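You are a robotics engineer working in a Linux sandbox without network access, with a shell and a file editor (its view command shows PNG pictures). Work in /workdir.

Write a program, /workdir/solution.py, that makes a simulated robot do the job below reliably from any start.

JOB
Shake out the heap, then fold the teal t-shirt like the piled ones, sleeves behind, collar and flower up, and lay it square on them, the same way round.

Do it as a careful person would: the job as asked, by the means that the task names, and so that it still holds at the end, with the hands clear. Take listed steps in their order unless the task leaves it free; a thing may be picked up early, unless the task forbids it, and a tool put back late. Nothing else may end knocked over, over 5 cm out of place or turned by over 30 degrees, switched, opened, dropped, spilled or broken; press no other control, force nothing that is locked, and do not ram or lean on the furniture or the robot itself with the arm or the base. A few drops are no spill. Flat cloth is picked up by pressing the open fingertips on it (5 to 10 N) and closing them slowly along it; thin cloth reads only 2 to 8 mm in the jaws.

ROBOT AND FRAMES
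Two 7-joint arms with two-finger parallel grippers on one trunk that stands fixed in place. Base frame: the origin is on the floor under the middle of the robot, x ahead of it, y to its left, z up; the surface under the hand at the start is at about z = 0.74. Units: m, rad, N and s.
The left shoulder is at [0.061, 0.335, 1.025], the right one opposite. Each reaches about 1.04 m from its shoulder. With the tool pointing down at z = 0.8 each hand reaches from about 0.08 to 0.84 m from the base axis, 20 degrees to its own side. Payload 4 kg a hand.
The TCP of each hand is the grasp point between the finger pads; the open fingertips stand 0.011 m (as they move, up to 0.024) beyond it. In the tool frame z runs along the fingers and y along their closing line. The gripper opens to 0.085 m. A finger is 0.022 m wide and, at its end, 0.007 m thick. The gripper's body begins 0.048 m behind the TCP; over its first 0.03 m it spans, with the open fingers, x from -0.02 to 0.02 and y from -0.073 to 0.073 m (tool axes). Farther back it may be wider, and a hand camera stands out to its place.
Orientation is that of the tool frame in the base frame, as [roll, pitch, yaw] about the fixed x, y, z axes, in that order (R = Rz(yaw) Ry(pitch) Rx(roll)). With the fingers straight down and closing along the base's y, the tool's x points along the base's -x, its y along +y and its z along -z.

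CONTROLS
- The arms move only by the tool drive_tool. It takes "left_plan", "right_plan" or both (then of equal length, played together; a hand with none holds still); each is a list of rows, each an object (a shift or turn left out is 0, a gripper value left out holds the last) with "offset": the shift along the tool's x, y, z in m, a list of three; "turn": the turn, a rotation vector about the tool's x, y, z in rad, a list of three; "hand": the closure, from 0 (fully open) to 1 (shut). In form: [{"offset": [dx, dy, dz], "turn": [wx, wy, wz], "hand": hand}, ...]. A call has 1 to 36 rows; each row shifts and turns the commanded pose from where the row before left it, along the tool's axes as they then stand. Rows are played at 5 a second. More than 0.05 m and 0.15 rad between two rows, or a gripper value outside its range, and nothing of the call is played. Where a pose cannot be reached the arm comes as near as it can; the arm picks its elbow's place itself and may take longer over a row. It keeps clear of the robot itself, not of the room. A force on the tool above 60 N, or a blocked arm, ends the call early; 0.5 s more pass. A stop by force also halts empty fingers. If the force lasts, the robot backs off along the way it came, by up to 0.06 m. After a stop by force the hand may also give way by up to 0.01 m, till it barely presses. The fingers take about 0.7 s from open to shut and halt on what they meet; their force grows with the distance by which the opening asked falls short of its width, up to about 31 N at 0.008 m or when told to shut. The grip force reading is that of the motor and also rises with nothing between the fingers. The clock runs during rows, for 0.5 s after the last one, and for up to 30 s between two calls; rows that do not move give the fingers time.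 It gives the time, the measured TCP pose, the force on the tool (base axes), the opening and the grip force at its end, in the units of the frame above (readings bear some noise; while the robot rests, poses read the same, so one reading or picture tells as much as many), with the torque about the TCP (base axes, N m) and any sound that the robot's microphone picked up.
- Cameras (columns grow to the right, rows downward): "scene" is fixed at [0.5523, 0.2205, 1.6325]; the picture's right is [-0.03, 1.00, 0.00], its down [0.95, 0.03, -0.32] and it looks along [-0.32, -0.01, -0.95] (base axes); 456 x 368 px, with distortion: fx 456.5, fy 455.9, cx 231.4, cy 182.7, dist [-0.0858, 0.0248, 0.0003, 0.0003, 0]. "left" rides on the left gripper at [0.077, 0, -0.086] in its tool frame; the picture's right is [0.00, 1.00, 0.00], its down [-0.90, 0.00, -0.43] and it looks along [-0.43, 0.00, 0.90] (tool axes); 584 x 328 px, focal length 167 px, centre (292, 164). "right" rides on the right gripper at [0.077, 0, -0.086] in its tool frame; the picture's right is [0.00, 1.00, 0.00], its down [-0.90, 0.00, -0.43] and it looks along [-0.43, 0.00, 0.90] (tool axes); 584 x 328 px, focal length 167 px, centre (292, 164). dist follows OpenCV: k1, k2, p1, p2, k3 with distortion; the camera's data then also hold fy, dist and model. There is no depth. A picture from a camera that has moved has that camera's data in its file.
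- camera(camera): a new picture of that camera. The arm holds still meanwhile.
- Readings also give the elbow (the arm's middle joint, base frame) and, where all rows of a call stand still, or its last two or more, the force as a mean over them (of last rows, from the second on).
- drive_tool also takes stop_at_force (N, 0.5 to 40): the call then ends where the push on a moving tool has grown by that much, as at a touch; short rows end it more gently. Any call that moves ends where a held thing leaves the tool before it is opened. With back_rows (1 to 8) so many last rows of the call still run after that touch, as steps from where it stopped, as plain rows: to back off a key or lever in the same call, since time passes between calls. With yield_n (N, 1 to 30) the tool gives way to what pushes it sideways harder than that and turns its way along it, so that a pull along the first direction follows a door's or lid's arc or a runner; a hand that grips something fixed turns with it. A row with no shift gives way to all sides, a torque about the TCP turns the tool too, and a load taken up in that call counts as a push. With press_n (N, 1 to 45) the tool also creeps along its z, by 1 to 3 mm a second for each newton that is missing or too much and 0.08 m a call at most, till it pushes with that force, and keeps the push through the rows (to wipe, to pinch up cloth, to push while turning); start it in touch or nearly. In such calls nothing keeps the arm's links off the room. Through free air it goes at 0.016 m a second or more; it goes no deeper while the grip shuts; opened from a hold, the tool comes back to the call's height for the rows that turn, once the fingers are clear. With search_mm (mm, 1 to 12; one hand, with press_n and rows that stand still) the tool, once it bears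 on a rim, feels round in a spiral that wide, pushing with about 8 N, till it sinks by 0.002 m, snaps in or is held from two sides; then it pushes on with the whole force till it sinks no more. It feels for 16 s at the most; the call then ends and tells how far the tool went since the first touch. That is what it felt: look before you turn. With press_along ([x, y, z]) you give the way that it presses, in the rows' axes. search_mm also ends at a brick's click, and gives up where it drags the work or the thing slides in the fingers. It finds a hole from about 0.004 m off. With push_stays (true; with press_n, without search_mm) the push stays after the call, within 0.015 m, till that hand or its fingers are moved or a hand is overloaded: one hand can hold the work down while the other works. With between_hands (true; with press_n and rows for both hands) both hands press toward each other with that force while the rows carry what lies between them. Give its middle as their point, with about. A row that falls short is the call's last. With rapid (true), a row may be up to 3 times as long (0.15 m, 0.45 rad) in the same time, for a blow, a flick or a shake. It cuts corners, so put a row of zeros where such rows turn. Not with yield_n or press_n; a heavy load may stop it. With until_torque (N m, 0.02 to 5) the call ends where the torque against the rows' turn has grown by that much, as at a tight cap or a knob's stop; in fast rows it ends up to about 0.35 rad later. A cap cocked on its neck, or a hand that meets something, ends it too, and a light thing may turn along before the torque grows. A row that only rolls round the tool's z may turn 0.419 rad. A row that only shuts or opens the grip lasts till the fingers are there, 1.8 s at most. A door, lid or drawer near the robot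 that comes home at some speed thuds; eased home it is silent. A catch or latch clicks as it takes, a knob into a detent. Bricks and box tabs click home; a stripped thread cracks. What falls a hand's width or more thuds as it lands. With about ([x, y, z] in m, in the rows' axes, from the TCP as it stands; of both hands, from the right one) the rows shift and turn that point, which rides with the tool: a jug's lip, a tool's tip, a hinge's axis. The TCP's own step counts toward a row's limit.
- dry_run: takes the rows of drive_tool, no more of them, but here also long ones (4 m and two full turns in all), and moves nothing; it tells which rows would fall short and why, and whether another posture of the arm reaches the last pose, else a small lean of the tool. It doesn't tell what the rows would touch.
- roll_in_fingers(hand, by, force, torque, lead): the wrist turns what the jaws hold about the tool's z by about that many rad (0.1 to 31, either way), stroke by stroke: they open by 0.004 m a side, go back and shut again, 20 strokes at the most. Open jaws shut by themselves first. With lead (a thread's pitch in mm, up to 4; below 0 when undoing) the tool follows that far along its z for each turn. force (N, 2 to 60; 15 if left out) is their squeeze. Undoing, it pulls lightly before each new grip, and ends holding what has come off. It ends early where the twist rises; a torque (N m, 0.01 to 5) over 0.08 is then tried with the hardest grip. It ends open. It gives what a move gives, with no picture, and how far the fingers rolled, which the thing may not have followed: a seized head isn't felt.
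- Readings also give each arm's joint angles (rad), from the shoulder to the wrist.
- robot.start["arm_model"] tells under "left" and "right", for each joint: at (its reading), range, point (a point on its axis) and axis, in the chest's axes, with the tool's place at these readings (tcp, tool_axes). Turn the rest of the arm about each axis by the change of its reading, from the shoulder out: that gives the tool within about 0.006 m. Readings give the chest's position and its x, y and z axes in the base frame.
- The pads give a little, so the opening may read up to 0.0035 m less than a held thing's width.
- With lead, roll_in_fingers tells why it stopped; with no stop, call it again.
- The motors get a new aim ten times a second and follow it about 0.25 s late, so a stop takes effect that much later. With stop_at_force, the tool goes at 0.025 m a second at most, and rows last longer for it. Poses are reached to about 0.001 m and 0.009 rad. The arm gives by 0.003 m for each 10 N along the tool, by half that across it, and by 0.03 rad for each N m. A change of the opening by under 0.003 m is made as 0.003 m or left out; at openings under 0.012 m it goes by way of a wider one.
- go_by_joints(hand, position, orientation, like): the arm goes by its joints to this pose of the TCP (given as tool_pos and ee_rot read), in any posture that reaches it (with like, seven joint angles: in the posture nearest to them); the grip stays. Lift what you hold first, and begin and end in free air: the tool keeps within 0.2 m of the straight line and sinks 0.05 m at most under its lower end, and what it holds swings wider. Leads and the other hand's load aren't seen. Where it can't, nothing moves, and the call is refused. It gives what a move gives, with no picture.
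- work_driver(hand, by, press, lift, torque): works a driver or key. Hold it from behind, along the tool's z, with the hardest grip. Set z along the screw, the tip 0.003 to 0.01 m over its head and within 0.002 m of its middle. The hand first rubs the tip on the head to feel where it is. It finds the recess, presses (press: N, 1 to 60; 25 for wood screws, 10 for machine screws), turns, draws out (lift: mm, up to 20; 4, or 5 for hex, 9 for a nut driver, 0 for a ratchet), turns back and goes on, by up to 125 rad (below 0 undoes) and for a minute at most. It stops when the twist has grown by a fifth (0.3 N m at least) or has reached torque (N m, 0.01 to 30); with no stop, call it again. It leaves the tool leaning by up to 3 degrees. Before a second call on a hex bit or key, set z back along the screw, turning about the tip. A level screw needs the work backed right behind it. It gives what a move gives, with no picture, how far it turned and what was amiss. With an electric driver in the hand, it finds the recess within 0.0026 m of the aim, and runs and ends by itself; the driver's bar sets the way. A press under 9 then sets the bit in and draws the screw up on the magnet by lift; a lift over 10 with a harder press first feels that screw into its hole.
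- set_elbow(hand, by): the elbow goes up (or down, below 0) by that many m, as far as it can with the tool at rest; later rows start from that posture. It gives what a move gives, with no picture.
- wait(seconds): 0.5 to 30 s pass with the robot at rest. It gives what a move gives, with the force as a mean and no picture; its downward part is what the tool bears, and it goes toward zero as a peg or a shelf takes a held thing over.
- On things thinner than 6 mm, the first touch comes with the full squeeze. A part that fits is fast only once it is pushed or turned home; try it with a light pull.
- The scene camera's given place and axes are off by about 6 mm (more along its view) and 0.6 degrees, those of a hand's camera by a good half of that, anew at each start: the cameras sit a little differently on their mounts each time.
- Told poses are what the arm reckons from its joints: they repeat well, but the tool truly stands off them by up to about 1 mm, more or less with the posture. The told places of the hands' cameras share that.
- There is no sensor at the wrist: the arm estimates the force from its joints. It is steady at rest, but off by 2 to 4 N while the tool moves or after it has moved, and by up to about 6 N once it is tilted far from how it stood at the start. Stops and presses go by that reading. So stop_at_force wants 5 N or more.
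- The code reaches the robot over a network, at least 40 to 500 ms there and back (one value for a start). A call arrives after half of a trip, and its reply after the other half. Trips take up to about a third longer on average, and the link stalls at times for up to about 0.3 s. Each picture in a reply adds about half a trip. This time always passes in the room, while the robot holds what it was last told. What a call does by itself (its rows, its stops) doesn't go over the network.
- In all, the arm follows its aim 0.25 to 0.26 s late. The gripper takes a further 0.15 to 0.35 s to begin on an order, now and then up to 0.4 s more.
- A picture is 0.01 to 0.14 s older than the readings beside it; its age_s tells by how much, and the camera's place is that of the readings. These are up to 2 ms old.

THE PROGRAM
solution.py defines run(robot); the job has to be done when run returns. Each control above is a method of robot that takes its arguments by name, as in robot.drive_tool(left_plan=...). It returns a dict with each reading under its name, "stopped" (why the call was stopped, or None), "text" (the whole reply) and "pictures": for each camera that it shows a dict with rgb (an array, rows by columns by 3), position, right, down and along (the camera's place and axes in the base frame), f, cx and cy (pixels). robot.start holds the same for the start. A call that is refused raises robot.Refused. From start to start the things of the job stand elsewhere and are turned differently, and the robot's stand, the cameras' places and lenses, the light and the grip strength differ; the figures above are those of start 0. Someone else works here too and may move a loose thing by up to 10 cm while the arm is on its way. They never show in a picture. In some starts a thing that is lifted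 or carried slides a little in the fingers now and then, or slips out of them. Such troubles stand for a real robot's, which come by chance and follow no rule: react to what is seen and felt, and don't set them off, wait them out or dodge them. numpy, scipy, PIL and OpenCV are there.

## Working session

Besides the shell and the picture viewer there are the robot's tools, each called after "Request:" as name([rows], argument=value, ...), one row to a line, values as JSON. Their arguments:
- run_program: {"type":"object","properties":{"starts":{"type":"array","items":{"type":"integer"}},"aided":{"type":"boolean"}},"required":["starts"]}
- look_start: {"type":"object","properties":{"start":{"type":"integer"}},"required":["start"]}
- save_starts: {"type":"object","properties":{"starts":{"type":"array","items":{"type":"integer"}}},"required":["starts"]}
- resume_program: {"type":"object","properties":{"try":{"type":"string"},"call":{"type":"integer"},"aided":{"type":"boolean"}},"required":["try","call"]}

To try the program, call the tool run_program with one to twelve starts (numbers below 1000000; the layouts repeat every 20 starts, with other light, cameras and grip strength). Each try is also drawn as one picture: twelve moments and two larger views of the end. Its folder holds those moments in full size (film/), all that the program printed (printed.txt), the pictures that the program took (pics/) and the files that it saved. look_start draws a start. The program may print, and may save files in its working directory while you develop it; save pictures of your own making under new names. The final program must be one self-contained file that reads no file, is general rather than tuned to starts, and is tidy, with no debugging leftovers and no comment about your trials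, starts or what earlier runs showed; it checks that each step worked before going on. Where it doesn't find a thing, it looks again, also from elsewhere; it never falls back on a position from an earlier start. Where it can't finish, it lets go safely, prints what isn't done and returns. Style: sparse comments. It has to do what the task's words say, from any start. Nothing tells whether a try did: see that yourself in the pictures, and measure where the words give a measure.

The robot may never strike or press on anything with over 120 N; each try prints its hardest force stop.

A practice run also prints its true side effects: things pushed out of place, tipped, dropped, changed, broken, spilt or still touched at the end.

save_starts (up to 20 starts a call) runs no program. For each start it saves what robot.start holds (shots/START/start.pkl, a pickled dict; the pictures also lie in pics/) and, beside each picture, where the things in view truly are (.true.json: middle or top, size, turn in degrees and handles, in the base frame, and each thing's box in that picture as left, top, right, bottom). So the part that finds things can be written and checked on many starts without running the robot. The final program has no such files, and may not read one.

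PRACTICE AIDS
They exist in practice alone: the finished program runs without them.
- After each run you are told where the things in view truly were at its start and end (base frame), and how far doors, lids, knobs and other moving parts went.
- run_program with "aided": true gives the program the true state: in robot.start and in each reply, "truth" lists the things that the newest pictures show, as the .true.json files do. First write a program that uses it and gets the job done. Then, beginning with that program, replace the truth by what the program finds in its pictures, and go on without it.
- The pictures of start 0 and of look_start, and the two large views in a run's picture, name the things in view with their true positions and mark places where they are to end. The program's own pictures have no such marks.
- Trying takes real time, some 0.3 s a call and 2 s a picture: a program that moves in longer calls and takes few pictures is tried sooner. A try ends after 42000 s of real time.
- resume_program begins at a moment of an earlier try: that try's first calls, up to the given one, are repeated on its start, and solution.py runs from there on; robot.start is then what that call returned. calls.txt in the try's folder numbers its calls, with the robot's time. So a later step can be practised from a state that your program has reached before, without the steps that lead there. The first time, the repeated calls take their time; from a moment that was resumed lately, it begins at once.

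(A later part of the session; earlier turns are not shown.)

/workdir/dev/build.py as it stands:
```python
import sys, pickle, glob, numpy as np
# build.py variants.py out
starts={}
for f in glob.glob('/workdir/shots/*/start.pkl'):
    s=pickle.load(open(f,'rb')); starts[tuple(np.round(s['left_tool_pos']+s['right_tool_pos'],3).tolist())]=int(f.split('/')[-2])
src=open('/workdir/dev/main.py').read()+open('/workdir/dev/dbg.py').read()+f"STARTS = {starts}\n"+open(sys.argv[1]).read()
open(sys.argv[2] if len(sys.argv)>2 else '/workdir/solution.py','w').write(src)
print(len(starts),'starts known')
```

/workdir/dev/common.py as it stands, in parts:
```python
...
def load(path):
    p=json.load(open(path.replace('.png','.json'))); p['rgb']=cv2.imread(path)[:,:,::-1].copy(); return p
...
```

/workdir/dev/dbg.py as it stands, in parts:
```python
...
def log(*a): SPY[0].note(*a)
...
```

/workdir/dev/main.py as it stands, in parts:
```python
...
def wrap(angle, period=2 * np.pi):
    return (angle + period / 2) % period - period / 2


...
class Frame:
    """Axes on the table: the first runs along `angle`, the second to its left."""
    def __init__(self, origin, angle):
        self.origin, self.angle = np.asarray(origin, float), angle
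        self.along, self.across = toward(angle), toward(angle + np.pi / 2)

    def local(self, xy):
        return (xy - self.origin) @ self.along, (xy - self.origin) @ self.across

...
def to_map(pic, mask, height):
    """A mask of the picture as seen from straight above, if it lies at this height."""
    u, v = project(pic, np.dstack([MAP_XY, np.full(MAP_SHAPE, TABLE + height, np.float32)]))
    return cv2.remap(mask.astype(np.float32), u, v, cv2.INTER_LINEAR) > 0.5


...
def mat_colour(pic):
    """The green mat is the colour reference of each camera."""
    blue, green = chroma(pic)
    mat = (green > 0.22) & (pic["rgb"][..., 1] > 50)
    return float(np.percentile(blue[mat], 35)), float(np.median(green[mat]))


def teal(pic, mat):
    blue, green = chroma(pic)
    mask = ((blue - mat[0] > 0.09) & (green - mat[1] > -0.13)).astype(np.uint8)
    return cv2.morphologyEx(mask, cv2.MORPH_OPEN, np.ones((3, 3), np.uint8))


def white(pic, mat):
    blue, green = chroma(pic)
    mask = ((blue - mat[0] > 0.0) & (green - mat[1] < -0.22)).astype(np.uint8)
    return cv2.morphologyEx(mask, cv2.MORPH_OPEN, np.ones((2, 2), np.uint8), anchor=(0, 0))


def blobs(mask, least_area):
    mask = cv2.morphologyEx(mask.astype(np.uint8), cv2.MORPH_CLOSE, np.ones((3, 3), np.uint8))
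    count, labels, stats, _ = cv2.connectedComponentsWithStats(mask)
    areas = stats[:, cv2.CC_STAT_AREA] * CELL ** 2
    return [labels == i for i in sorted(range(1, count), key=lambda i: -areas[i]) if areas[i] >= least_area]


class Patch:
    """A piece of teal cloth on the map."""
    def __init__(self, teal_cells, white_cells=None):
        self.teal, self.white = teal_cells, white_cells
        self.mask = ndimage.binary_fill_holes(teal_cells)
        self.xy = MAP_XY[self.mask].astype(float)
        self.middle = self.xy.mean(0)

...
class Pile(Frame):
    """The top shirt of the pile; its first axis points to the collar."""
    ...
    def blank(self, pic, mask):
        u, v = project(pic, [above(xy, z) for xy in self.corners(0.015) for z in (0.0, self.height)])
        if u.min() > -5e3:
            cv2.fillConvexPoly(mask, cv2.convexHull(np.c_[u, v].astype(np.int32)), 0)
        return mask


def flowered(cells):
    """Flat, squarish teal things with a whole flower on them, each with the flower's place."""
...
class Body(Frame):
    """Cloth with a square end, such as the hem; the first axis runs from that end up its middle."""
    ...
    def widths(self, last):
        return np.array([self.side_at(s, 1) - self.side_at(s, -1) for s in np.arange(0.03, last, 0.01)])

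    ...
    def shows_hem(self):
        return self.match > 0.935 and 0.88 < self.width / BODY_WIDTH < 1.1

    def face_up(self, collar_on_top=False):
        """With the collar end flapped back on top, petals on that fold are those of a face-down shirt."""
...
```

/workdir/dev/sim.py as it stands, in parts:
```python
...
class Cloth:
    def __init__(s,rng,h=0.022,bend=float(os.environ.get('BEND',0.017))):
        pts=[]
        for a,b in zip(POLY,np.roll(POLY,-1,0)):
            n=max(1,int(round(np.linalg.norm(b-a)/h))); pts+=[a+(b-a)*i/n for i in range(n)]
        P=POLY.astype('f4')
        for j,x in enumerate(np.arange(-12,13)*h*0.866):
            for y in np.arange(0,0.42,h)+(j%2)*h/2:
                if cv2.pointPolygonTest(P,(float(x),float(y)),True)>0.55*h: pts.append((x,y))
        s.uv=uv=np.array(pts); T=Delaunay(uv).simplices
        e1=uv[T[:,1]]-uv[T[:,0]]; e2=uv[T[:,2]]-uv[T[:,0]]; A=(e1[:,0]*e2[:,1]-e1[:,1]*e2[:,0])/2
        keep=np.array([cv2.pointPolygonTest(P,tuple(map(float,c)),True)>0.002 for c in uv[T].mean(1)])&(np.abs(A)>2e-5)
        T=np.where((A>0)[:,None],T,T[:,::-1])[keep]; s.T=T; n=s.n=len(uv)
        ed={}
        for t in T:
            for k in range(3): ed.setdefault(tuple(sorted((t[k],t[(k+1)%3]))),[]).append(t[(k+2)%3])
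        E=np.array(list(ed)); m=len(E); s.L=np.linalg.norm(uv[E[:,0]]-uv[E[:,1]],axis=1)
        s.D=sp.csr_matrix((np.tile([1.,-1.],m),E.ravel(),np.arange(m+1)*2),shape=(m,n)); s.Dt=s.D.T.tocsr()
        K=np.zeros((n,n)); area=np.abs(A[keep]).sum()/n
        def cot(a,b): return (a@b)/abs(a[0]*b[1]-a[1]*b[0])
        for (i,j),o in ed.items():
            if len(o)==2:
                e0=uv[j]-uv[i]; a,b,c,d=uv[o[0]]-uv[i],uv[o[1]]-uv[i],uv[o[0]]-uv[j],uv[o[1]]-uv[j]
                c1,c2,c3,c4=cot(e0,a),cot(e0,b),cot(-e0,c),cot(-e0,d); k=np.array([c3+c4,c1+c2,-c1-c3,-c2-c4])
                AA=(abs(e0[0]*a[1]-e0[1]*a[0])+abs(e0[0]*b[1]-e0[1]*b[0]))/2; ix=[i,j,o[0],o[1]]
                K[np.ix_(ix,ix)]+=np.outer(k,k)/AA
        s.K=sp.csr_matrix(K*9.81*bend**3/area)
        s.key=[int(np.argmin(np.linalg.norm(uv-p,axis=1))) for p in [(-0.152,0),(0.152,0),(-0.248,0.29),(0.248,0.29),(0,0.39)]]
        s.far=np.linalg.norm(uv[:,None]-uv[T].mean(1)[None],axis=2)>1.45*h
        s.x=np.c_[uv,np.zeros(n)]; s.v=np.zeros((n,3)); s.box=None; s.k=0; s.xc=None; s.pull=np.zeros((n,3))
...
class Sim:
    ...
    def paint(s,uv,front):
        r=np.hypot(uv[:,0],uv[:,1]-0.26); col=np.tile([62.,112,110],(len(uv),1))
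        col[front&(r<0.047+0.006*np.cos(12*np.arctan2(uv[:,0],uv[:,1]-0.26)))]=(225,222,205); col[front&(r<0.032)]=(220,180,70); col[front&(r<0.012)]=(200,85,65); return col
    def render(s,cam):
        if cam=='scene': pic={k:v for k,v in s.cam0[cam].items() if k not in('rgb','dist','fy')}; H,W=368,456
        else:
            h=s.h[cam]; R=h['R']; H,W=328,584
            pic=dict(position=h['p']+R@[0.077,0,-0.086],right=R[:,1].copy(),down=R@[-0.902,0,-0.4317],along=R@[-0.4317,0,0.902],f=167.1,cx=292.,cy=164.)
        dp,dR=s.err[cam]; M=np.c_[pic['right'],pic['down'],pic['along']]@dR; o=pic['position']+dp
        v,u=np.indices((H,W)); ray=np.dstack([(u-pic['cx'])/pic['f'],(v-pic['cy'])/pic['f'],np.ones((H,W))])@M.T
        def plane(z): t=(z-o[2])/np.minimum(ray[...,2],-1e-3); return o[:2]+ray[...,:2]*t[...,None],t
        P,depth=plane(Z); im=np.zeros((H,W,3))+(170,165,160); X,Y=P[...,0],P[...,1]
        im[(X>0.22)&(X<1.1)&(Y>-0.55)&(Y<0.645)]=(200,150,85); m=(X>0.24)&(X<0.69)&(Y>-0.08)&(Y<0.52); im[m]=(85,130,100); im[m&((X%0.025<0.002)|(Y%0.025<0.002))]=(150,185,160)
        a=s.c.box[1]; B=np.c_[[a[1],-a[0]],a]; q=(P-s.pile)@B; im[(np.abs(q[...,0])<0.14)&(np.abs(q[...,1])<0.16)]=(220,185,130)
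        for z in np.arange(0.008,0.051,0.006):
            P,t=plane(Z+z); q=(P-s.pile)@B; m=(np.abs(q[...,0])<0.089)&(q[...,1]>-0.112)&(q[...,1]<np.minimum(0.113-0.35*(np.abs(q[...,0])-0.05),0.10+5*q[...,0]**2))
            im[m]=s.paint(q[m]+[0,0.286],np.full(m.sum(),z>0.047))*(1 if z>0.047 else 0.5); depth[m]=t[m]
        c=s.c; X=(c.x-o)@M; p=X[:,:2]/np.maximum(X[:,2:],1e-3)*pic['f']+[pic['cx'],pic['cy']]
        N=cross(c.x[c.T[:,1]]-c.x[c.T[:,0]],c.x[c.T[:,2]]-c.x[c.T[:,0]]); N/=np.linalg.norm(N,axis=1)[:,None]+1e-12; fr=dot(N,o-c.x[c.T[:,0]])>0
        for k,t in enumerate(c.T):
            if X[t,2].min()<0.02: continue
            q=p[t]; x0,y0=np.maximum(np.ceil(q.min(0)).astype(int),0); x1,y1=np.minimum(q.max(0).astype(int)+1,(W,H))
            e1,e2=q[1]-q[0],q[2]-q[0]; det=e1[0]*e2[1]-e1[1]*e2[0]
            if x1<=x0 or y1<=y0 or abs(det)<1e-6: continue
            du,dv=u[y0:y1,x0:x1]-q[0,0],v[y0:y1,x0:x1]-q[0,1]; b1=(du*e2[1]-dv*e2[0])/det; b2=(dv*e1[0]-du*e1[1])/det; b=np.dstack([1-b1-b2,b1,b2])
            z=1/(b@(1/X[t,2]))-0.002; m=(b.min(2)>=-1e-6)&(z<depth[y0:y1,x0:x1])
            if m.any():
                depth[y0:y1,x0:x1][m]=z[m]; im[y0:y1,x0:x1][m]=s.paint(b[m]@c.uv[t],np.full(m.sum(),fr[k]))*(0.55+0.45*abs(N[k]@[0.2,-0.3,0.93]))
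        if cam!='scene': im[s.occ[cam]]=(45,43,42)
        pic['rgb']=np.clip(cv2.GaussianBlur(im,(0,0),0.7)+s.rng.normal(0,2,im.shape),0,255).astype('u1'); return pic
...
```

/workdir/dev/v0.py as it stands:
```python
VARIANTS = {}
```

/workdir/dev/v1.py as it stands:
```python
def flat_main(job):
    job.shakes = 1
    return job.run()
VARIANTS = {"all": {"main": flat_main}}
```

```bash
cd /workdir/dev && cat > tbody.py <<'EOF'
import sys,glob,re,time; sys.path.insert(0,'/workdir/dev')
from common import load
M={}; exec(open('/workdir/dev/main.py').read(),M); globals().update({k:v for k,v in M.items() if not k.startswith('__')})
notes=[]; M['log']=lambda *a: notes.append(a)
for d in sys.argv[1:]:
    L=open(d+'/log.txt').read(); m=re.findall(r'# pile \[(.*), (.*)\] (\S+)',L)
    if not m: continue
    m=m[0]; pile=Pile.__new__(Pile); Frame.__init__(pile,(float(m[0]),float(m[1])),np.radians(float(m[2]))); pile.length,pile.width,pile.height=0.225,0.188,0.045
    fs=sorted(glob.glob(d+'/c*_left.png')); mat=mat_colour(load(fs[0]))
    for f in fs:
        p=load(f)
        if not p['tag'].endswith('survey') or 'fold' in p['tag']: continue
        b=blobs(to_map(p,pile.blank(p,teal(p,mat)),0.006),0.008)
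        if not b: continue
        patch=Patch(b[0],to_map(p,white(p,mat),0.006)); t0=time.time(); body=Body(patch,np.radians(np.arange(0,360,3))); dt=time.time()-t0
        tr=[t for t in p['truth'] if t['name']=='teal t-shirt'][0]; c=np.array(tr['own_corners'])[:,:2]
        hs=[np.round(body.local(q),3).tolist() for q in c[:2]]; 
        out=f"{f[-22:-9]} m={body.match:.3f} w={body.width:.3f} L={body.length:.3f} a={np.degrees(body.angle):.0f} dt={dt:.2f}"
        if body.match>0.9:
            notes.clear(); flap=abs(wrap(body.angle-np.pi))<0.8; up=body.face_up(flap)
            out+=f" H={hs} neck={np.round(body.local(np.array(tr['neck'][:2])),3)} up={up} sgn={np.sign(hs[0][1]-hs[1][1])} {np.round(notes[0][1:4],3)} w={body.widths(0.22).min():.3f}"
        print(out)
EOF
python3 tbody.py ../runs/008_start* ../runs/007_start* ../runs/006_start*
```

```text
8_start0/c013 m=0.896 w=0.148 L=0.206 a=138 dt=0.02
8_start0/c028 m=0.868 w=0.420 L=0.278 a=10 dt=0.04
8_start0/c042 m=0.968 w=0.309 L=0.320 a=181 dt=0.04 H=[[-0.012, 0.154], [0.014, -0.153]] neck=[ 0.233 -0.031] up=True sgn=1.0 [32.     0.223  0.235] w=0.306
8_start0/c061 m=0.965 w=0.321 L=0.420 a=93 dt=0.05 H=[[-0.012, 0.15], [0.007, -0.155]] neck=[ 0.407 -0.01 ] up=True sgn=1.0 [8.32e+02 2.33e-01 3.35e-01] w=0.317
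8_start0/c081 m=0.794 w=0.313 L=0.214 a=20 dt=0.03
8_start0/c096 m=0.979 w=0.319 L=0.248 a=167 dt=0.03 H=[[-0.004, -0.159], [0.008, 0.144]] neck=[ 0.144 -0.071] up=False sgn=-1.0 [3.14e+02 2.04e-01 2.47e-01] w=0.319
8_start0/c115 m=0.978 w=0.305 L=0.392 a=86 dt=0.04 H=[[0.01, 0.153], [0.025, -0.145]] neck=[ 0.328 -0.013] up=True sgn=1.0 [7.51e+02 2.54e-01 3.44e-01] w=0.303
8_start0/c129 m=0.977 w=0.316 L=0.376 a=2 dt=0.04 H=[[0.003, 0.157], [0.028, -0.137]] neck=[0.329 0.026] up=True sgn=1.0 [7.77e+02 2.46e-01 3.42e-01] w=0.316
8_start0/c148 m=0.956 w=0.312 L=0.420 a=94 dt=0.04 H=[[0.055, -0.152], [0.012, 0.128]] neck=[ 0.413 -0.006] up=False sgn=-1.0 [0 0 0] w=0.305
8_start1/c013 m=0.890 w=0.147 L=0.198 a=316 dt=0.02
8_start1/c030 m=0.818 w=0.323 L=0.399 a=111 dt=0.02
8_start1/c043 m=0.843 w=0.429 L=0.285 a=-2 dt=0.03
8_start1/c056 m=0.989 w=0.325 L=0.320 a=176 dt=0.04 H=[[0.007, 0.152], [0.003, -0.167]] neck=[ 0.217 -0.006] up=True sgn=1.0 [0 0 0] w=0.321
8_start1/c076 m=0.980 w=0.324 L=0.428 a=99 dt=0.05 H=[[-0.003, 0.159], [0.008, -0.148]] neck=[0.418 0.007] up=True sgn=1.0 [7.78e+02 2.37e-01 3.39e-01] w=0.322
8_start1/c095 m=0.968 w=0.321 L=0.358 a=-5 dt=0.04 H=[[-0.024, 0.156], [0.028, -0.131]] neck=[ 0.286 -0.004] up=True sgn=1.0 [7.73e+02 2.23e-01 3.18e-01] w=0.318
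8_start1/c115 m=0.971 w=0.318 L=0.399 a=103 dt=0.04 H=[[0.033, -0.162], [0.052, 0.128]] neck=[0.395 0.007] up=False sgn=-1.0 [0 0 0] w=0.314
8_start3/c013 m=0.875 w=0.152 L=0.219 a=306 dt=0.02
8_start3/c028 m=0.732 w=0.097 L=0.457 a=280 dt=0.03
8_start3/c040 m=0.968 w=0.303 L=0.392 a=76 dt=0.04 H=[[-0.006, -0.142], [0.018, 0.117]] neck=[0.371 0.031] up=False sgn=-1.0 [0 0 0] w=0.298
8_start3/c054 m=0.983 w=0.320 L=0.291 a=181 dt=0.04 H=[[0.006, 0.158], [0.006, -0.15]] neck=[ 0.156 -0.038] up=True sgn=1.0 [0 0 0] w=0.318
8_start3/c073 m=0.973 w=0.321 L=0.433 a=94 dt=0.05 H=[[0.001, 0.156], [0.016, -0.15]] neck=[ 0.419 -0.   ] up=True sgn=1.0 [8.13e+02 2.38e-01 3.39e-01] w=0.318
8_start3/c093 m=0.981 w=0.323 L=0.337 a=-4 dt=0.04 H=[[-0.004, 0.165], [0.007, -0.139]] neck=[0.239 0.004] up=True sgn=1.0 [8.05e+02 2.40e-01 3.38e-01] w=0.320
8_start3/c112 m=0.978 w=0.320 L=0.424 a=102 dt=0.05 H=[[0.013, -0.163], [0.044, 0.138]] neck=[ 0.415 -0.002] up=False sgn=-1.0 [0 0 0] w=0.318
8_start6/c013 m=0.892 w=0.149 L=0.205 a=139 dt=0.02
8_start6/c028 m=0.823 w=0.318 L=0.251 a=172 dt=0.03
8_start6/c040 m=0.974 w=0.310 L=0.300 a=183 dt=0.04 H=[[-0.021, 0.155], [0.021, -0.156]] neck=[ 0.199 -0.03 ] up=True sgn=1.0 [0 0 0] w=0.288
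8_start6/c059 m=0.986 w=0.320 L=0.426 a=96 dt=0.05 H=[[0.004, 0.163], [0.003, -0.152]] neck=[ 0.413 -0.001] up=True sgn=1.0 [7.75e+02 2.35e-01 3.38e-01] w=0.316
8_start6/c073 m=0.985 w=0.319 L=0.342 a=1 dt=0.05 H=[[0.002, 0.163], [0.009, -0.156]] neck=[0.273 0.002] up=True sgn=1.0 [6.78e+02 2.35e-01 3.31e-01] w=0.316
8_start6/c092 m=0.986 w=0.319 L=0.416 a=96 dt=0.05 H=[[0.004, -0.155], [0.015, 0.145]] neck=[0.404 0.011] up=False sgn=-1.0 [0 0 0] w=0.317
8_start7/c013 m=0.857 w=0.160 L=0.223 a=130 dt=0.02
8_start7/c028 m=0.905 w=0.329 L=0.422 a=113 dt=0.04 H=[[-0.042, 0.105], [0.12, -0.17]] neck=[ 0.171 -0.025] up=True sgn=1.0 [222.      0.372   0.426] w=0.197
8_start7/c047 m=0.937 w=0.343 L=0.407 a=352 dt=0.04 H=[[0.296, -0.151], [-0.006, -0.145]] neck=[0.263 0.121] up=False sgn=-1.0 [0 0 0] w=0.330
8_start7/c062 m=0.818 w=0.078 L=0.496 a=87 dt=0.02
8_start7/c077 m=0.859 w=0.457 L=0.282 a=4 dt=0.04
8_start7/c089 m=0.971 w=0.318 L=0.341 a=169 dt=0.04 H=[[-0.007, 0.155], [0.021, -0.161]] neck=[ 0.253 -0.031] up=True sgn=1.0 [9.    0.239 0.243] w=0.311
8_start7/c108 m=0.975 w=0.330 L=0.437 a=95 dt=0.05 H=[[0.009, 0.17], [0.013, -0.152]] neck=[0.427 0.   ] up=True sgn=1.0 [8.12e+02 2.41e-01 3.45e-01] w=0.325
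8_start7/c125 m=0.985 w=0.318 L=0.339 a=-0 dt=0.04 H=[[-0.0, 0.166], [0.003, -0.142]] neck=[0.211 0.011] up=True sgn=1.0 [6.50e+02 2.39e-01 3.25e-01] w=0.306
8_start7/c144 m=0.983 w=0.323 L=0.411 a=97 dt=0.05 H=[[0.044, -0.164], [0.037, 0.148]] neck=[0.403 0.014] up=False sgn=-1.0 [0 0 0] w=0.318
8_start9/c013 m=0.870 w=0.150 L=0.215 a=306 dt=0.02
8_start9/c028 m=0.854 w=0.439 L=0.289 a=15 dt=0.04
8_start9/c041 m=0.981 w=0.315 L=0.324 a=174 dt=0.04 H=[[-0.004, 0.161], [0.011, -0.159]] neck=[ 0.23  -0.013] up=True sgn=1.0 [0 0 0] w=0.310
8_start9/c060 m=0.985 w=0.317 L=0.424 a=95 dt=0.05 H=[[-0.006, 0.163], [-0.0, -0.154]] neck=[ 0.414 -0.003] up=True sgn=1.0 [8.23e+02 2.36e-01 3.36e-01] w=0.316
8_start9/c075 m=0.984 w=0.314 L=0.340 a=360 dt=0.04 H=[[0.023, 0.163], [-0.007, -0.153]] neck=[ 0.228 -0.019] up=True sgn=1.0 [8.09e+02 2.34e-01 3.28e-01] w=0.302
8_start9/c094 m=0.985 w=0.314 L=0.398 a=95 dt=0.05 H=[[0.038, -0.166], [0.018, 0.151]] neck=[0.39  0.022] up=False sgn=-1.0 [0 0 0] w=0.307
7_start3/c014 m=0.854 w=0.183 L=0.205 a=166 dt=0.02
7_start5/c014 m=0.855 w=0.160 L=0.218 a=120 dt=0.02
7_start7/c014 m=0.866 w=0.154 L=0.228 a=307 dt=0.02
6_start0/c014 m=0.889 w=0.148 L=0.197 a=133 dt=0.02
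6_start1/c014 m=0.906 w=0.153 L=0.203 a=319 dt=0.02 H=[[0.111, -0.037], [0.063, -0.013]] neck=[0.069 0.023] up=False sgn=-1.0 [0 0 0] w=0.028
6_start2/c014 m=0.897 w=0.152 L=0.203 a=319 dt=0.02
```

```bash
cd /workdir/dev && sed -i 's/return self.match > 0.935 and 0.88 < self.width \/ BODY_WIDTH < 1.1/return self.match > 0.945 and 0.9 < self.width \/ BODY_WIDTH < 1.07/' main.py && cat > /tmp/tp.py <<'EOF'
import sys,glob,re,time; sys.path.insert(0,'/workdir/dev')
from common import load
M={}; exec(open('/workdir/dev/main.py').read(),M); globals().update({k:v for k,v in M.items() if not k.startswith('__')})
for d in sys.argv[1:]:
    L=open(d+'/log.txt').read(); m=re.findall(r'# pile \[(.*), (.*)\] (\S+)',L)
    fs=sorted(glob.glob(d+'/c*_right.png')); p=load(fs[0]); mat=mat_colour(p)
    print(d,m[:1],p['tag'],[(np.round(a.middle,3),np.round(f,3)) for a,f in flowered(to_map(p,teal(p,mat),0.045))])
EOF
python3 /tmp/tp.py ../runs/008_start* ../runs/007_start*; sed -i 's/^HALF=.*/HALF=[(0.16,0),(0.16,0.255),(0.185,0.235),(0.235,0.32),(0.16,0.395),(0.05,0.43),(0.025,0.42)]/; s/\[(-0.152,0),(0.152,0),(-0.248,0.29),(0.248,0.29),(0,0.39)\]/[(-0.16,0),(0.16,0),(-0.235,0.32),(0.235,0.32),(0,0.42)]/; s/np.arange(0,0.42,h)/np.arange(0,0.45,h)/; s/uv\[:,1\]-0.26/uv[:,1]-0.29/g; s/q\[m\]+\[0,0.286\]/q[m]+[0,0.316]/' sim.py && rm -rf heaps && python3 build.py v0.py /tmp/sol.py && (SOL=/tmp/sol.py timeout 560 python3 sim.py 2 > /tmp/o2.txt 2>&1 & python3 build.py v1.py /tmp/sol1.py; SOL=/tmp/sol1.py INIT=flat ANG=1.5 timeout 560 python3 sim.py 1 > /tmp/o1.txt 2>&1; wait); cat /tmp/o1.txt /tmp/o2.txt; grep -h '^#' /tmp/sim/start1/log.txt /tmp/sim/start2/log.txt | grep -v drift | cut -c1-200
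```

```text
../runs/008_start0 [('0.444', '-0.136', '-19.2')] get_ready [(array([ 0.445, -0.134]), array([ 0.421, -0.125]))]
../runs/008_start1 [('0.424', '-0.244', '-10.029')] get_ready []
../runs/008_start3 [('0.418', '-0.253', '-1.798')] get_ready []
../runs/008_start6 [('0.466', '-0.143', '-18.912')] get_ready [(array([ 0.464, -0.142]), array([ 0.44 , -0.134]))]
../runs/008_start7 [('0.419', '-0.227', '0.014')] get_ready []
../runs/008_start9 [('0.419', '-0.304', '-6.256')] get_ready []
../runs/007_start3 [('0.418', '-0.252', '-3.099')] _run_code/arm_test/get_ready []
../runs/007_start5 [('0.459', '-0.135', '-13.232')] _run_code/arm_test/get_ready [(array([ 0.457, -0.132]), array([ 0.434, -0.125]))]
../runs/007_start7 [('0.419', '-0.228', '0.676')] _run_code/arm_test/get_ready []
20 starts known
20 starts known
  joints right 0 [ 0.59  0.28  0.01  1.55  0.01  1.2  -0.29]
  joints left 4 [ 0.15  0.15  0.05  1.32  0.    1.57 -0.09]
  joints left 17 [0.15 0.15 0.05 1.32 0.   1.57 1.59]
  WARN t=33.6 right reach [0.7 0.5 1.2] d=0.72 wrist_y=0.22
  WARN t=36.1 hands near 0.12
  WARN t=36.3 hands near 0.11
  WARN t=36.5 hands near 0.10
  WARN t=36.7 hands near 0.09
  joints right 44 [ 0.59  0.28  0.01  1.55  0.01  1.2  -0.29]
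  joints left 49 [0.15 0.15 0.05 1.32 0.   1.57 0.87]
  joints left 85 [ 0.15  0.15  0.05  1.32  0.    1.57 -0.09]
  joints right 89 [ 0.59  0.28  0.01  1.55  0.01  1.2  -0.29]
  WARN t=94.0 left q2 0.0 at [0.4 0.3 1.1]
  WARN t=94.1 left q2 0.0 at [0.4 0.4 1. ]
  joints left 113 [ 0.15  0.15  0.05  1.32  0.    1.57 -0.09]
  joints right 117 [ 0.59  0.28  0.01  1.55  0.01  1.2  -0.29]
  joints left 121 [0.15 0.15 0.05 1.32 0.   1.57 1.42]
  joints right 149 [ 0.59  0.28  0.01  1.55  0.01  1.2  -0.29]
  WARN t=171.9 left q2 0.0 at [0.3 0.3 1. ]
  WARN t=172.0 left q2 0.0 at [0.4 0.3 1. ]
  joints left 173 [ 0.15  0.15  0.05  1.32  0.    1.57 -0.09]
  joints right 177 [ 0.59  0.28  0.01  1.55  0.01  1.2  -0.29]
  joints left 213 [ 0.15  0.15  0.05  1.32  0.    1.57 -0.09]
  joints right 217 [ 0.59  0.28  0.01  1.55  0.01  1.2  -0.29]
  joints left 245 [ 0.15  0.15  0.05  1.32  0.    1.57 -0.09]
  joints right 249 [ 0.59  0.28  0.01  1.55  0.01  1.2  -0.29]
  joints left 278 [ 0.15  0.15  0.05  1.32  0.    1.57 -0.09]
  joints right 282 [ 0.59  0.28  0.01  1.55  0.01  1.2  -0.29]
  joints left 307 [ 0.15  0.15  0.05  1.32  0.    1.57 -0.09]
  joints right 311 [ 0.59  0.28  0.01  1.55  0.01  1.2  -0.29]
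  WARN t=321.0 left q2 0.0 at [0.3 0.4 0.9]
  WARN t=321.1 left q2 -0.0 at [0.3 0.4 1. ]
  WARN t=321.2 left q2 -0.1 at [0.3 0.4 1. ]
  WARN t=321.5 left q2 -0.1 at [0.3 0.4 1.1]
  WARN t=321.6 left q2 -0.1 at [0.4 0.3 1.1]
  WARN t=321.9 left q2 -0.1 at [0.4 0.3 1.2]
  WARN t=322.1 left q2 -0.0 at [0.4 0.3 1.2]
  joints left 346 [ 0.15  0.15  0.05  1.32  0.    1.57 -0.09]
  joints right 350 [ 0.59  0.28  0.01  1.55  0.01  1.2  -0.29]
  joints left 374 [ 0.15  0.15  0.05  1.32  0.    1.57 -0.09]
  joints right 378 [ 0.59  0.28  0.01  1.55  0.01  1.2  -0.29]
  joints left 383 [0.15 0.15 0.05 1.32 0.   1.57 1.49]
  joints right 410 [ 0.59  0.28  0.01  1.55  0.01  1.2  -0.29]
  joints left 415 [0.15 0.15 0.05 1.32 0.   1.57 0.67]
  joints left 450 [ 0.15  0.15  0.05  1.32  0.    1.57 -0.09]
  joints right 454 [ 0.59  0.28  0.01  1.55  0.01  1.2  -0.29]
  joints left 459 [0.15 0.15 0.05 1.32 0.   1.57 0.87]
  joints left 483 [ 0.15  0.15  0.05  1.32  0.    1.57 -0.09]
  joints right 487 [ 0.59  0.28  0.01  1.55  0.01  1.2  -0.29]
  joints left 491 [0.15 0.15 0.05 1.32 0.   1.57 1.06]
  joints right 495 [ 0.59  0.28  0.01  1.55  0.01  1.2  -1.14]
  joints left 519 [ 0.15  0.15  0.05  1.32  0.    1.57 -0.09]
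  joints right 523 [ 0.59  0.28  0.01  1.55  0.01  1.2  -0.29]
  joints right 527 [ 0.59  0.28  0.01  1.55  0.01  1.2  -1.03]
  WARN t=532.1 left q2 0.0 at [0.4 0.4 1.1]
  joints left 551 [ 0.15  0.15  0.05  1.32  0.    1.57 -0.09]
  joints right 555 [ 0.59  0.28  0.01  1.55  0.01  1.2  -0.29]
  joints left 591 [ 0.15  0.15  0.05  1.32  0.    1.57 -0.09]
  joints right 595 [ 0.59  0.28  0.01  1.55  0.01  1.2  -0.29]
  joints left 624 [ 0.15  0.15  0.05  1.32  0.    1.57 -0.09]
  joints right 628 [ 0.59  0.28  0.01  1.55  0.01  1.2  -0.29]
  joints left 656 [ 0.15  0.15  0.05  1.32  0.    1.57 -0.09]
  joints right 660 [ 0.59  0.28  0.01  1.55  0.01  1.2  -0.29]
  joints left 689 [ 0.15  0.15  0.05  1.32  0.    1.57 -0.09]
  joints right 693 [ 0.59  0.28  0.01  1.55  0.01  1.2  -0.29]
  WARN t=703.6 left q2 -0.1 at [0.3 0.3 1.1]
  WARN t=704.3 left q2 0.0 at [0.4 0.2 1.2]
  joints left 729 [ 0.15  0.15  0.05  1.32  0.    1.57 -0.09]
  joints right 733 [ 0.59  0.28  0.01  1.55  0.01  1.2  -0.29]
  joints left 756 [ 0.15  0.15  0.05  1.32  0.    1.57 -0.09]
  joints right 760 [ 0.59  0.28  0.01  1.55  0.01  1.2  -0.29]
  WARN t=781.9 left q2 0.0 at [0.3 0.4 1. ]
  joints left 783 [ 0.15  0.15  0.05  1.32  0.    1.57 -0.09]
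  joints right 787 [ 0.59  0.28  0.01  1.55  0.01  1.2  -0.29]
  joints left 811 [ 0.15  0.15  0.05  1.32  0.    1.57 -0.09]
  joints right 815 [ 0.59  0.28  0.01  1.55  0.01  1.2  -0.29]
  joints left 851 [ 0.15  0.15  0.05  1.32  0.    1.57 -0.09]
  joints right 855 [ 0.59  0.28  0.01  1.55  0.01  1.2  -0.29]
  joints left 879 [ 0.15  0.15  0.05  1.32  0.    1.57 -0.09]
  joints right 883 [ 0.59  0.28  0.01  1.55  0.01  1.2  -0.29]
  joints left 888 [0.15 0.15 0.05 1.32 0.   1.57 0.99]
  joints left 911 [ 0.15  0.15  0.05  1.32  0.    1.57 -0.09]
  joints right 915 [ 0.59  0.28  0.01  1.55  0.01  1.2  -0.29]
  joints right 920 [ 0.59  0.28  0.01  1.55  0.01  1.2  -0.99]
  joints left 943 [ 0.15  0.15  0.05  1.32  0.    1.57 -0.09]
  joints right 947 [ 0.59  0.28  0.01  1.55  0.01  1.2  -0.29]
  joints left 983 [ 0.15  0.15  0.05  1.32  0.    1.57 -0.09]
  joints right 987 [ 0.59  0.28  0.01  1.55  0.01  1.2  -0.29]
  joints right 991 [ 0.59  0.28  0.01  1.55  0.01  1.2  -1.02]
  joints left 1015 [ 0.15  0.15  0.05  1.32  0.    1.57 -0.09]
  joints right 1019 [ 0.59  0.28  0.01  1.55  0.01  1.2  -0.29]
  WARN t=1024.8 left q2 -0.0 at [0.4 0.4 1. ]
  joints left 1044 [ 0.15  0.15  0.05  1.32  0.    1.57 -0.09]
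  joints right 1048 [ 0.59  0.28  0.01  1.55  0.01  1.2  -0.29]
  joints left 1077 [ 0.15  0.15  0.05  1.32  0.    1.57 -0.09]
  joints right 1081 [ 0.59  0.28  0.01  1.55  0.01  1.2  -0.29]
  joints left 1085 [0.15 0.15 0.05 1.32 0.   1.57 0.92]
  joints left 1123 [ 0.15  0.15  0.05  1.32  0.    1.57 -0.09]
  joints right 1127 [ 0.59  0.28  0.01  1.55  0.01  1.2  -0.29]
end: the shirt could not be laid flat
seed 1 t=1132 awake=485 real=302 edges(mm) near 191 far -78 right -260 left 474 top -17 neck [-0.063  0.534]
  joints right 0 [ 0.59  0.28  0.01  1.55  0.01  1.2  -0.29]
  joints left 4 [ 0.15  0.15  0.05  1.32  0.    1.57 -0.09]
  joints left 39 [ 0.15  0.15  0.05  1.32  0.    1.57 -0.09]
  joints left 66 [ 0.15  0.15  0.05  1.32  0.    1.57 -0.09]
  joints left 71 [0.15 0.15 0.05 1.32 0.   1.57 1.23]
  joints left 97 [ 0.15  0.15  0.05  1.32  0.    1.57 -0.09]
  joints left 124 [ 0.15  0.15  0.05  1.32  0.    1.57 -0.09]
  joints left 129 [0.15 0.15 0.05 1.32 0.   1.57 0.69]
  joints left 156 [ 0.15  0.15  0.05  1.32  0.    1.57 -0.09]
  joints left 191 [ 0.15  0.15  0.05  1.32  0.    1.57 -0.09]
  joints right 195 [ 0.59  0.28  0.01  1.55  0.01  1.2  -0.29]
  joints left 220 [ 0.15  0.15  0.05  1.32  0.    1.57 -0.09]
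  joints right 224 [ 0.59  0.28  0.01  1.55  0.01  1.2  -0.29]
  joints left 228 [0.15 0.15 0.05 1.32 0.   1.57 1.26]
  joints left 251 [ 0.15  0.15  0.05  1.32  0.    1.57 -0.09]
  joints right 255 [ 0.59  0.28  0.01  1.55  0.01  1.2  -0.29]
  joints left 259 [0.15 0.15 0.05 1.32 0.   1.57 1.11]
  joints right 263 [ 0.59  0.28  0.01  1.55  0.01  1.2  -1.31]
  joints left 287 [ 0.15  0.15  0.05  1.32  0.    1.57 -0.09]
  joints right 291 [ 0.59  0.28  0.01  1.55  0.01  1.2  -0.29]
  joints left 295 [0.15 0.15 0.05 1.32 0.   1.57 0.73]
  WARN t=305.3 left q2 -0.0 at [0.3 0.4 1. ]
  WARN t=305.4 left q2 -0.1 at [0.3 0.4 1. ]
  WARN t=305.7 left q2 -0.1 at [0.3 0.4 1.1]
  WARN t=305.9 left q2 -0.1 at [0.4 0.3 1.1]
  WARN t=306.2 left q2 -0.1 at [0.4 0.3 1.2]
  WARN t=306.4 left q2 -0.0 at [0.4 0.2 1.2]
  joints left 331 [ 0.15  0.15  0.05  1.32  0.    1.57 -0.09]
  joints right 335 [ 0.59  0.28  0.01  1.55  0.01  1.2  -0.29]
  joints left 339 [0.15 0.15 0.05 1.32 0.   1.57 1.13]
  joints right 343 [ 0.59  0.28  0.01  1.55  0.01  1.2  -1.05]
  joints left 366 [ 0.15  0.15  0.05  1.32  0.    1.57 -0.09]
  joints right 370 [ 0.59  0.28  0.01  1.55  0.01  1.2  -0.29]
  joints left 375 [0.15 0.15 0.05 1.32 0.   1.57 1.23]
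  WARN t=381.8 hands near 0.12
  WARN t=391.8 right reach [0.7 0.5 1.2] d=0.72 wrist_y=0.22
  WARN t=394.6 hands near 0.11
  WARN t=394.8 hands near 0.10
  joints right 403 [ 0.59  0.28  0.01  1.55  0.01  1.2  -0.29]
  WARN t=436.6 left q2 0.0 at [0.3 0.3 1. ]
  WARN t=436.7 left q2 0.0 at [0.4 0.3 1. ]
  joints left 438 [ 0.15  0.15  0.05  1.32  0.    1.57 -0.09]
  joints right 442 [ 0.59  0.28  0.01  1.55  0.01  1.2  -0.29]
  joints left 465 [ 0.15  0.15  0.05  1.32  0.    1.57 -0.09]
  joints right 469 [ 0.59  0.28  0.01  1.55  0.01  1.2  -0.29]
  joints left 474 [0.15 0.15 0.05 1.32 0.   1.57 0.78]
  joints left 497 [ 0.15  0.15  0.05  1.32  0.    1.57 -0.09]
  joints right 501 [ 0.59  0.28  0.01  1.55  0.01  1.2  -0.29]
  joints left 525 [ 0.15  0.15  0.05  1.32  0.    1.57 -0.09]
  joints right 529 [ 0.59  0.28  0.01  1.55  0.01  1.2  -0.29]
  joints left 533 [0.15 0.15 0.05 1.32 0.   1.57 1.37]
  WARN t=553.3 hands near 0.09
  joints right 561 [ 0.59  0.28  0.01  1.55  0.01  1.2  -0.29]
  WARN t=595.7 left q2 0.0 at [0.4 0.4 1. ]
  joints left 597 [ 0.15  0.15  0.05  1.32  0.    1.57 -0.09]
  joints right 601 [ 0.59  0.28  0.01  1.55  0.01  1.2  -0.29]
  joints right 606 [ 0.59  0.28  0.01  1.55  0.01  1.2  -1.05]
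  joints left 629 [ 0.15  0.15  0.05  1.32  0.    1.57 -0.09]
  joints right 633 [ 0.59  0.28  0.01  1.55  0.01  1.2  -0.29]
  joints left 638 [0.15 0.15 0.05 1.32 0.   1.57 1.52]
  joints right 665 [ 0.59  0.28  0.01  1.55  0.01  1.2  -0.29]
  joints left 700 [ 0.15  0.15  0.05  1.32  0.    1.57 -0.09]
  joints right 704 [ 0.59  0.28  0.01  1.55  0.01  1.2  -0.29]
  joints left 728 [ 0.15  0.15  0.05  1.32  0.    1.57 -0.09]
  joints right 732 [ 0.59  0.28  0.01  1.55  0.01  1.2  -0.29]
  joints left 756 [ 0.15  0.15  0.05  1.32  0.    1.57 -0.09]
  joints right 760 [ 0.59  0.28  0.01  1.55  0.01  1.2  -0.29]
  joints left 784 [ 0.15  0.15  0.05  1.32  0.    1.57 -0.09]
  joints right 788 [ 0.59  0.28  0.01  1.55  0.01  1.2  -0.29]
  joints left 792 [0.15 0.15 0.05 1.32 0.   1.57 1.44]
  WARN t=809.1 right reach [0.7 0.5 1.2] d=0.73 wrist_y=0.22
  joints right 820 [ 0.59  0.28  0.01  1.55  0.01  1.2  -0.29]
  joints left 855 [ 0.15  0.15  0.05  1.32  0.    1.57 -0.09]
  joints right 859 [ 0.59  0.28  0.01  1.55  0.01  1.2  -0.29]
  joints left 864 [0.15 0.15 0.05 1.32 0.   1.57 0.98]
  joints right 868 [ 0.59  0.28  0.01  1.55  0.01  1.2  -0.99]
  joints left 891 [ 0.15  0.15  0.05  1.32  0.    1.57 -0.09]
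  joints right 895 [ 0.59  0.28  0.01  1.55  0.01  1.2  -0.29]
  joints left 956 [ 0.15  0.15  0.05  1.32  0.    1.57 -0.09]
  joints right 960 [ 0.59  0.28  0.01  1.55  0.01  1.2  -0.29]
  joints left 983 [ 0.15  0.15  0.05  1.32  0.    1.57 -0.09]
  joints right 987 [ 0.59  0.28  0.01  1.55  0.01  1.2  -0.29]
  joints left 1011 [ 0.15  0.15  0.05  1.32  0.    1.57 -0.09]
  joints right 1015 [ 0.59  0.28  0.01  1.55  0.01  1.2  -0.29]
  joints left 1039 [ 0.15  0.15  0.05  1.32  0.    1.57 -0.09]
  joints right 1043 [ 0.59  0.28  0.01  1.55  0.01  1.2  -0.29]
  joints left 1047 [0.15 0.15 0.05 1.32 0.   1.57 1.57]
  joints right 1075 [ 0.59  0.28  0.01  1.55  0.01  1.2  -0.29]
  WARN t=1111.0 left q2 0.0 at [0.3 0.4 1. ]
  WARN t=1111.3 left q2 0.0 at [0.4 0.3 1.1]
  joints left 1112 [ 0.15  0.15  0.05  1.32  0.    1.57 -0.09]
  joints right 1116 [ 0.59  0.28  0.01  1.55  0.01  1.2  -0.29]
end: the shirt could not be laid flat
seed 2 t=1121 awake=512 real=376 edges(mm) near 17 far 15 right -346 left 566 top -5 neck [0.018 0.599]
# options 1 {'main': <function flat_main at 0x7f6bb9bcf4c0>}
# pile [0.436, -0.144] -15.0 0.232 0.183 0.049
# pile seen [-0.0, 0.0]
# body 0.994 0.307 0.413 173.456 [0.72, 0.277]
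# petals 974 0.226 0.331 0.413 False
# hem face up left near
# stretched 0.267 0.282
# pile seen [-0.0, 0.0]
# body 0.903 0.294 0.407 90.288 [0.539, 0.063]
# stretched 0.311 0.365
# pile seen [-0.0, 0.0]
# body 0.85 0.27 0.331 101.381 [0.411, 0.115]
# stretched 0.276 0.309
# pile seen [-0.0, 0.0]
# body 0.988 0.305 0.328 183.426 [0.621, 0.254]
# petals 520 0.219 0.297 0.328 True
# hem face up left near
# stretched 0.259 0.28
# pile seen [-0.0, 0.0]
# body 0.948 0.289 0.329 92.558 [0.533, 0.112]
# petals 109 0.248 0.274 0.329 False
# hem face up left near
# stretched 0.209 0.241
# pile seen [-0.0, 0.0]
# body 0.926 0.382 0.353 87.603 [0.43, 0.023]
# stretched 0.345 0.393
# pile seen [-0.0, 0.0]
# body 0.751 0.167 0.383 256.254 [0.409, 0.412]
# stretched 0.243 0.299
# pile seen [-0.0, 0.0]
# body 0.917 0.347 0.32 366.455 [0.283, 0.2]
# stretched 0.299 0.373
# pile seen [-0.0, 0.0]
# body 0.899 0.36 0.315 106.885 [0.438, 0.13]
# stretched 0.322 0.37
# pile seen [-0.0, 0.0]
# body 0.876 0.312 0.371 240.141 [0.477, 0.366]
# stretched 0.347 0.403
# pile seen [-0.0, 0.0]
# body 0.875 0.331 0.379 236.393 [0.458, 0.375]
# stretched 0.281 0.306
# pile seen [-0.0, 0.0]
# body 0.993 0.306 0.327 178.484 [0.615, 0.202]
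# petals 277 0.225 0.254 0.327 True
# hem face up left near
# stretched 0.259 0.284
# pile seen [-0.0, 0.0]
# body 0.937 0.3 0.39 87.687 [0.538, 0.087]
# stretched 0.333 0.387
# pile seen [-0.0, 0.0]
# body 0.91 0.327 0.232 194.809 [0.495, 0.332]
# stretched 0.303 0.359
# pile seen [-0.0, 0.0]
# body 0.925 0.296 0.28 187.452 [0.557, 0.278]
# stretched 0.335 0.378
# pile seen [-0.0, 0.0]
# body 0.882 0.32 0.29 8.745 [0.284, 0.258]
# stretched 0.314 0.357
# pile seen [-0.0, 0.0]
# body 0.948 0.281 0.268 186.162 [0.549, 0.296]
# stretched 0.327 0.398
# pile seen [-0.0, 0.0]
# body 0.962 0.249 0.361 246.404 [0.431, 0.38]
# stretched 0.315 0.369
# pile seen [-0.0, 0.0]
# body 0.945 0.347 0.252 356.783 [0.282, 0.227]
# stretched 0.35 0.394
# pile seen [-0.0, 0.0]
# body 0.941 0.216 0.356 253.245 [0.409, 0.388]
# stretched 0.301 0.336
# pile seen [-0.0, 0.0]
# body 0.921 0.233 0.355 252.533 [0.422, 0.366]
# stretched 0.345 0.406
# pile seen [-0.0, 0.0]
# body 0.866 0.273 0.361 255.966 [0.413, 0.4]
# stretched 0.321 0.346
# pile seen [-0.0, 0.0]
# body 0.893 0.226 0.333 248.817 [0.417, 0.377]
# stretched 0.303 0.326
# pile seen [-0.0, 0.0]
# body 0.821 0.257 0.313 112.199 [0.425, 0.124]
# stretched 0.266 0.323
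# pile seen [-0.0, 0.0]
# body 0.981 0.279 0.313 177.51 [0.607, 0.18]
# stretched 0.378 0.461
# pile seen [-0.0, 0.0]
# body 0.856 0.35 0.386 120.498 [0.441, 0.146]
# stretched 0.338 0.381
# pile seen [-0.0, 0.0]
# body 0.979 0.259 0.411 264.641 [0.444, 0.425]
# stretched 0.388 0.433
# pile seen [-0.0, 0.0]
# body 0.85 0.377 0.252 -8.101 [0.293, 0.266]
# stretched 0.304 0.338
# pile seen [-0.0, 0.0]
# body 0.951 0.361 0.264 3.747 [0.289, 0.22]
# stretched 0.394 0.454
# pile seen [-0.0, 0.0]
# body 0.824 0.219 0.406 103.833 [0.425, 0.109]
# stretched 0.337 0.371
# pile seen [-0.0, 0.0]
# body 0.968 0.284 0.311 181.147 [0.596, 0.25]
# stretched 0.312 0.358
# pile seen [-0.0, 0.0]
# body 0.89 0.353 0.325 26.049 [0.291, 0.18]
# stretched 0.295 0.351
# pile seen [-0.0, 0.0]
# body 0.902 0.28 0.403 71.343 [0.418, 0.036]
# stretched 0.336 0.391
# setback the shirt could not be laid flat
# END the shirt could not be laid flat
# options 2 {}
# pile [0.419, -0.261] 2.241 0.232 0.184 0.051
# pile seen None
# body 0.723 0.139 0.147 344.0 [0.373, 0.329]
# setback the shirt's far end was not found
# pile seen None
# body 0.597 0.101 0.134 249.0 [0.478, 0.324]
# setback the shirt's far end was not found
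# pile seen None
# body 0.484 0.095 0.095 63.5 [0.448, 0.268]
# setback the shirt's far end was not found
# pile seen None
# body 0.483 0.087 0.099 269.5 [0.467, 0.327]
# setback the shirt's far end was not found
# pile seen None
# body 0.479 0.086 0.1 346.5 [0.44, 0.326]
# setback the shirt's far end was not found
# pile seen None
# body 0.637 0.091 0.14 212.5 [0.515, 0.318]
# stretched 0.202 0.26
# pile seen None
# body 0.893 0.224 0.303 248.163 [0.414, 0.276]
# stretched 0.235 0.305
# pile seen None
# body 0.93 0.343 0.398 353.929 [0.29, 0.164]
# stretched 0.329 0.361
# pile seen None
# body 0.945 0.298 0.389 173.965 [0.636, 0.182]
# stretched 0.402 0.445
# pile seen None
# body 0.844 0.386 0.27 366.255 [0.281, 0.241]
# stretched 0.338 0.415
# pile seen None
# body 0.87 0.306 0.385 241.442 [0.449, 0.353]
# stretched 0.272 0.301
# pile seen None
# body 0.992 0.315 0.318 193.337 [0.595, 0.239]
# petals 29 0.261 0.273 0.318 True
# hem face up left near
# stretched 0.26 0.285
# pile seen None
# body 0.893 0.365 0.336 347.162 [0.385, 0.312]
# stretched 0.33 0.371
# pile seen None
# body 0.904 0.286 0.409 249.544 [0.45, 0.354]
# stretched 0.321 0.371
# pile seen None
# body 0.989 0.27 0.42 268.26 [0.434, 0.384]
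# stretched 0.403 0.451
# pile seen None
# body 0.872 0.4 0.268 -0.617 [0.289, 0.211]
# stretched 0.331 0.368
# pile seen None
# body 0.991 0.317 0.333 186.95 [0.618, 0.211]
# petals 0 0 0 0.333 True
# hem face up left near
# stretched 0.258 0.283
# pile seen None
# body 0.915 0.312 0.379 257.099 [0.58, 0.45]
# stretched 0.396 0.458
# pile seen None
# body 0.875 0.334 0.435 250.636 [0.426, 0.394]
# stretched 0.29 0.332
# pile seen None
# body 0.987 0.316 0.349 176.252 [0.637, 0.18]
# petals 591 0.232 0.304 0.349 True
# hem face up left near
# stretched 0.259 0.285
# pile seen None
# body 0.892 0.369 0.338 190.566 [0.702, 0.296]
# stretched 0.312 0.358
# pile seen None
# body 0.893 0.342 0.341 128.277 [0.435, 0.055]
# stretched 0.285 0.326
# pile seen None
# body 0.895 0.248 0.387 250.945 [0.44, 0.351]
# stretched 0.38 0.452
# pile seen None
# body 0.829 0.32 0.277 145.901 [0.475, 0.115]
# stretched 0.313 0.366
# pile seen None
# body 0.99 0.315 0.346 182.807 [0.636, 0.176]
# petals 460 0.23 0.298 0.346 True
# hem face up left near
# stretched 0.261 0.287
# pile seen None
# body 0.921 0.307 0.408 266.615 [0.546, 0.466]
# stretched 0.355 0.406
# pile seen None
# body 0.909 0.381 0.313 368.65 [0.271, 0.196]
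# stretched 0.303 0.339
# pile seen None
# body 0.964 0.339 0.333 269.733 [0.454, 0.359]
# petals 0 0 0 0.333 True
# hem face up left far
# stretched 0.294 0.312
# pile seen None
# body 0.955 0.261 0.323 186.889 [0.676, 0.181]
# stretched 0.41 0.472
# pile seen None
# body 0.846 0.415 0.262 -6.623 [0.273, 0.229]
# stretched 0.335 0.368
# pile seen None
# body 0.919 0.26 0.32 183.897 [0.604, 0.199]
# stretched 0.399 0.488
# pile seen None
# body 0.838 0.341 0.409 114.956 [0.444, 0.092]
# stretched 0.329 0.368
# pile seen None
# body 0.991 0.316 0.33 174.455 [0.616, 0.152]
# petals 431 0.213 0.268 0.33 True
# hem face up left near
# stretched 0.264 0.289
# pile seen None
# body 0.907 0.386 0.333 175.17 [0.703, 0.264]
# stretched 0.345 0.402
# setback the shirt could not be laid flat
# END the shirt could not be laid flat
```

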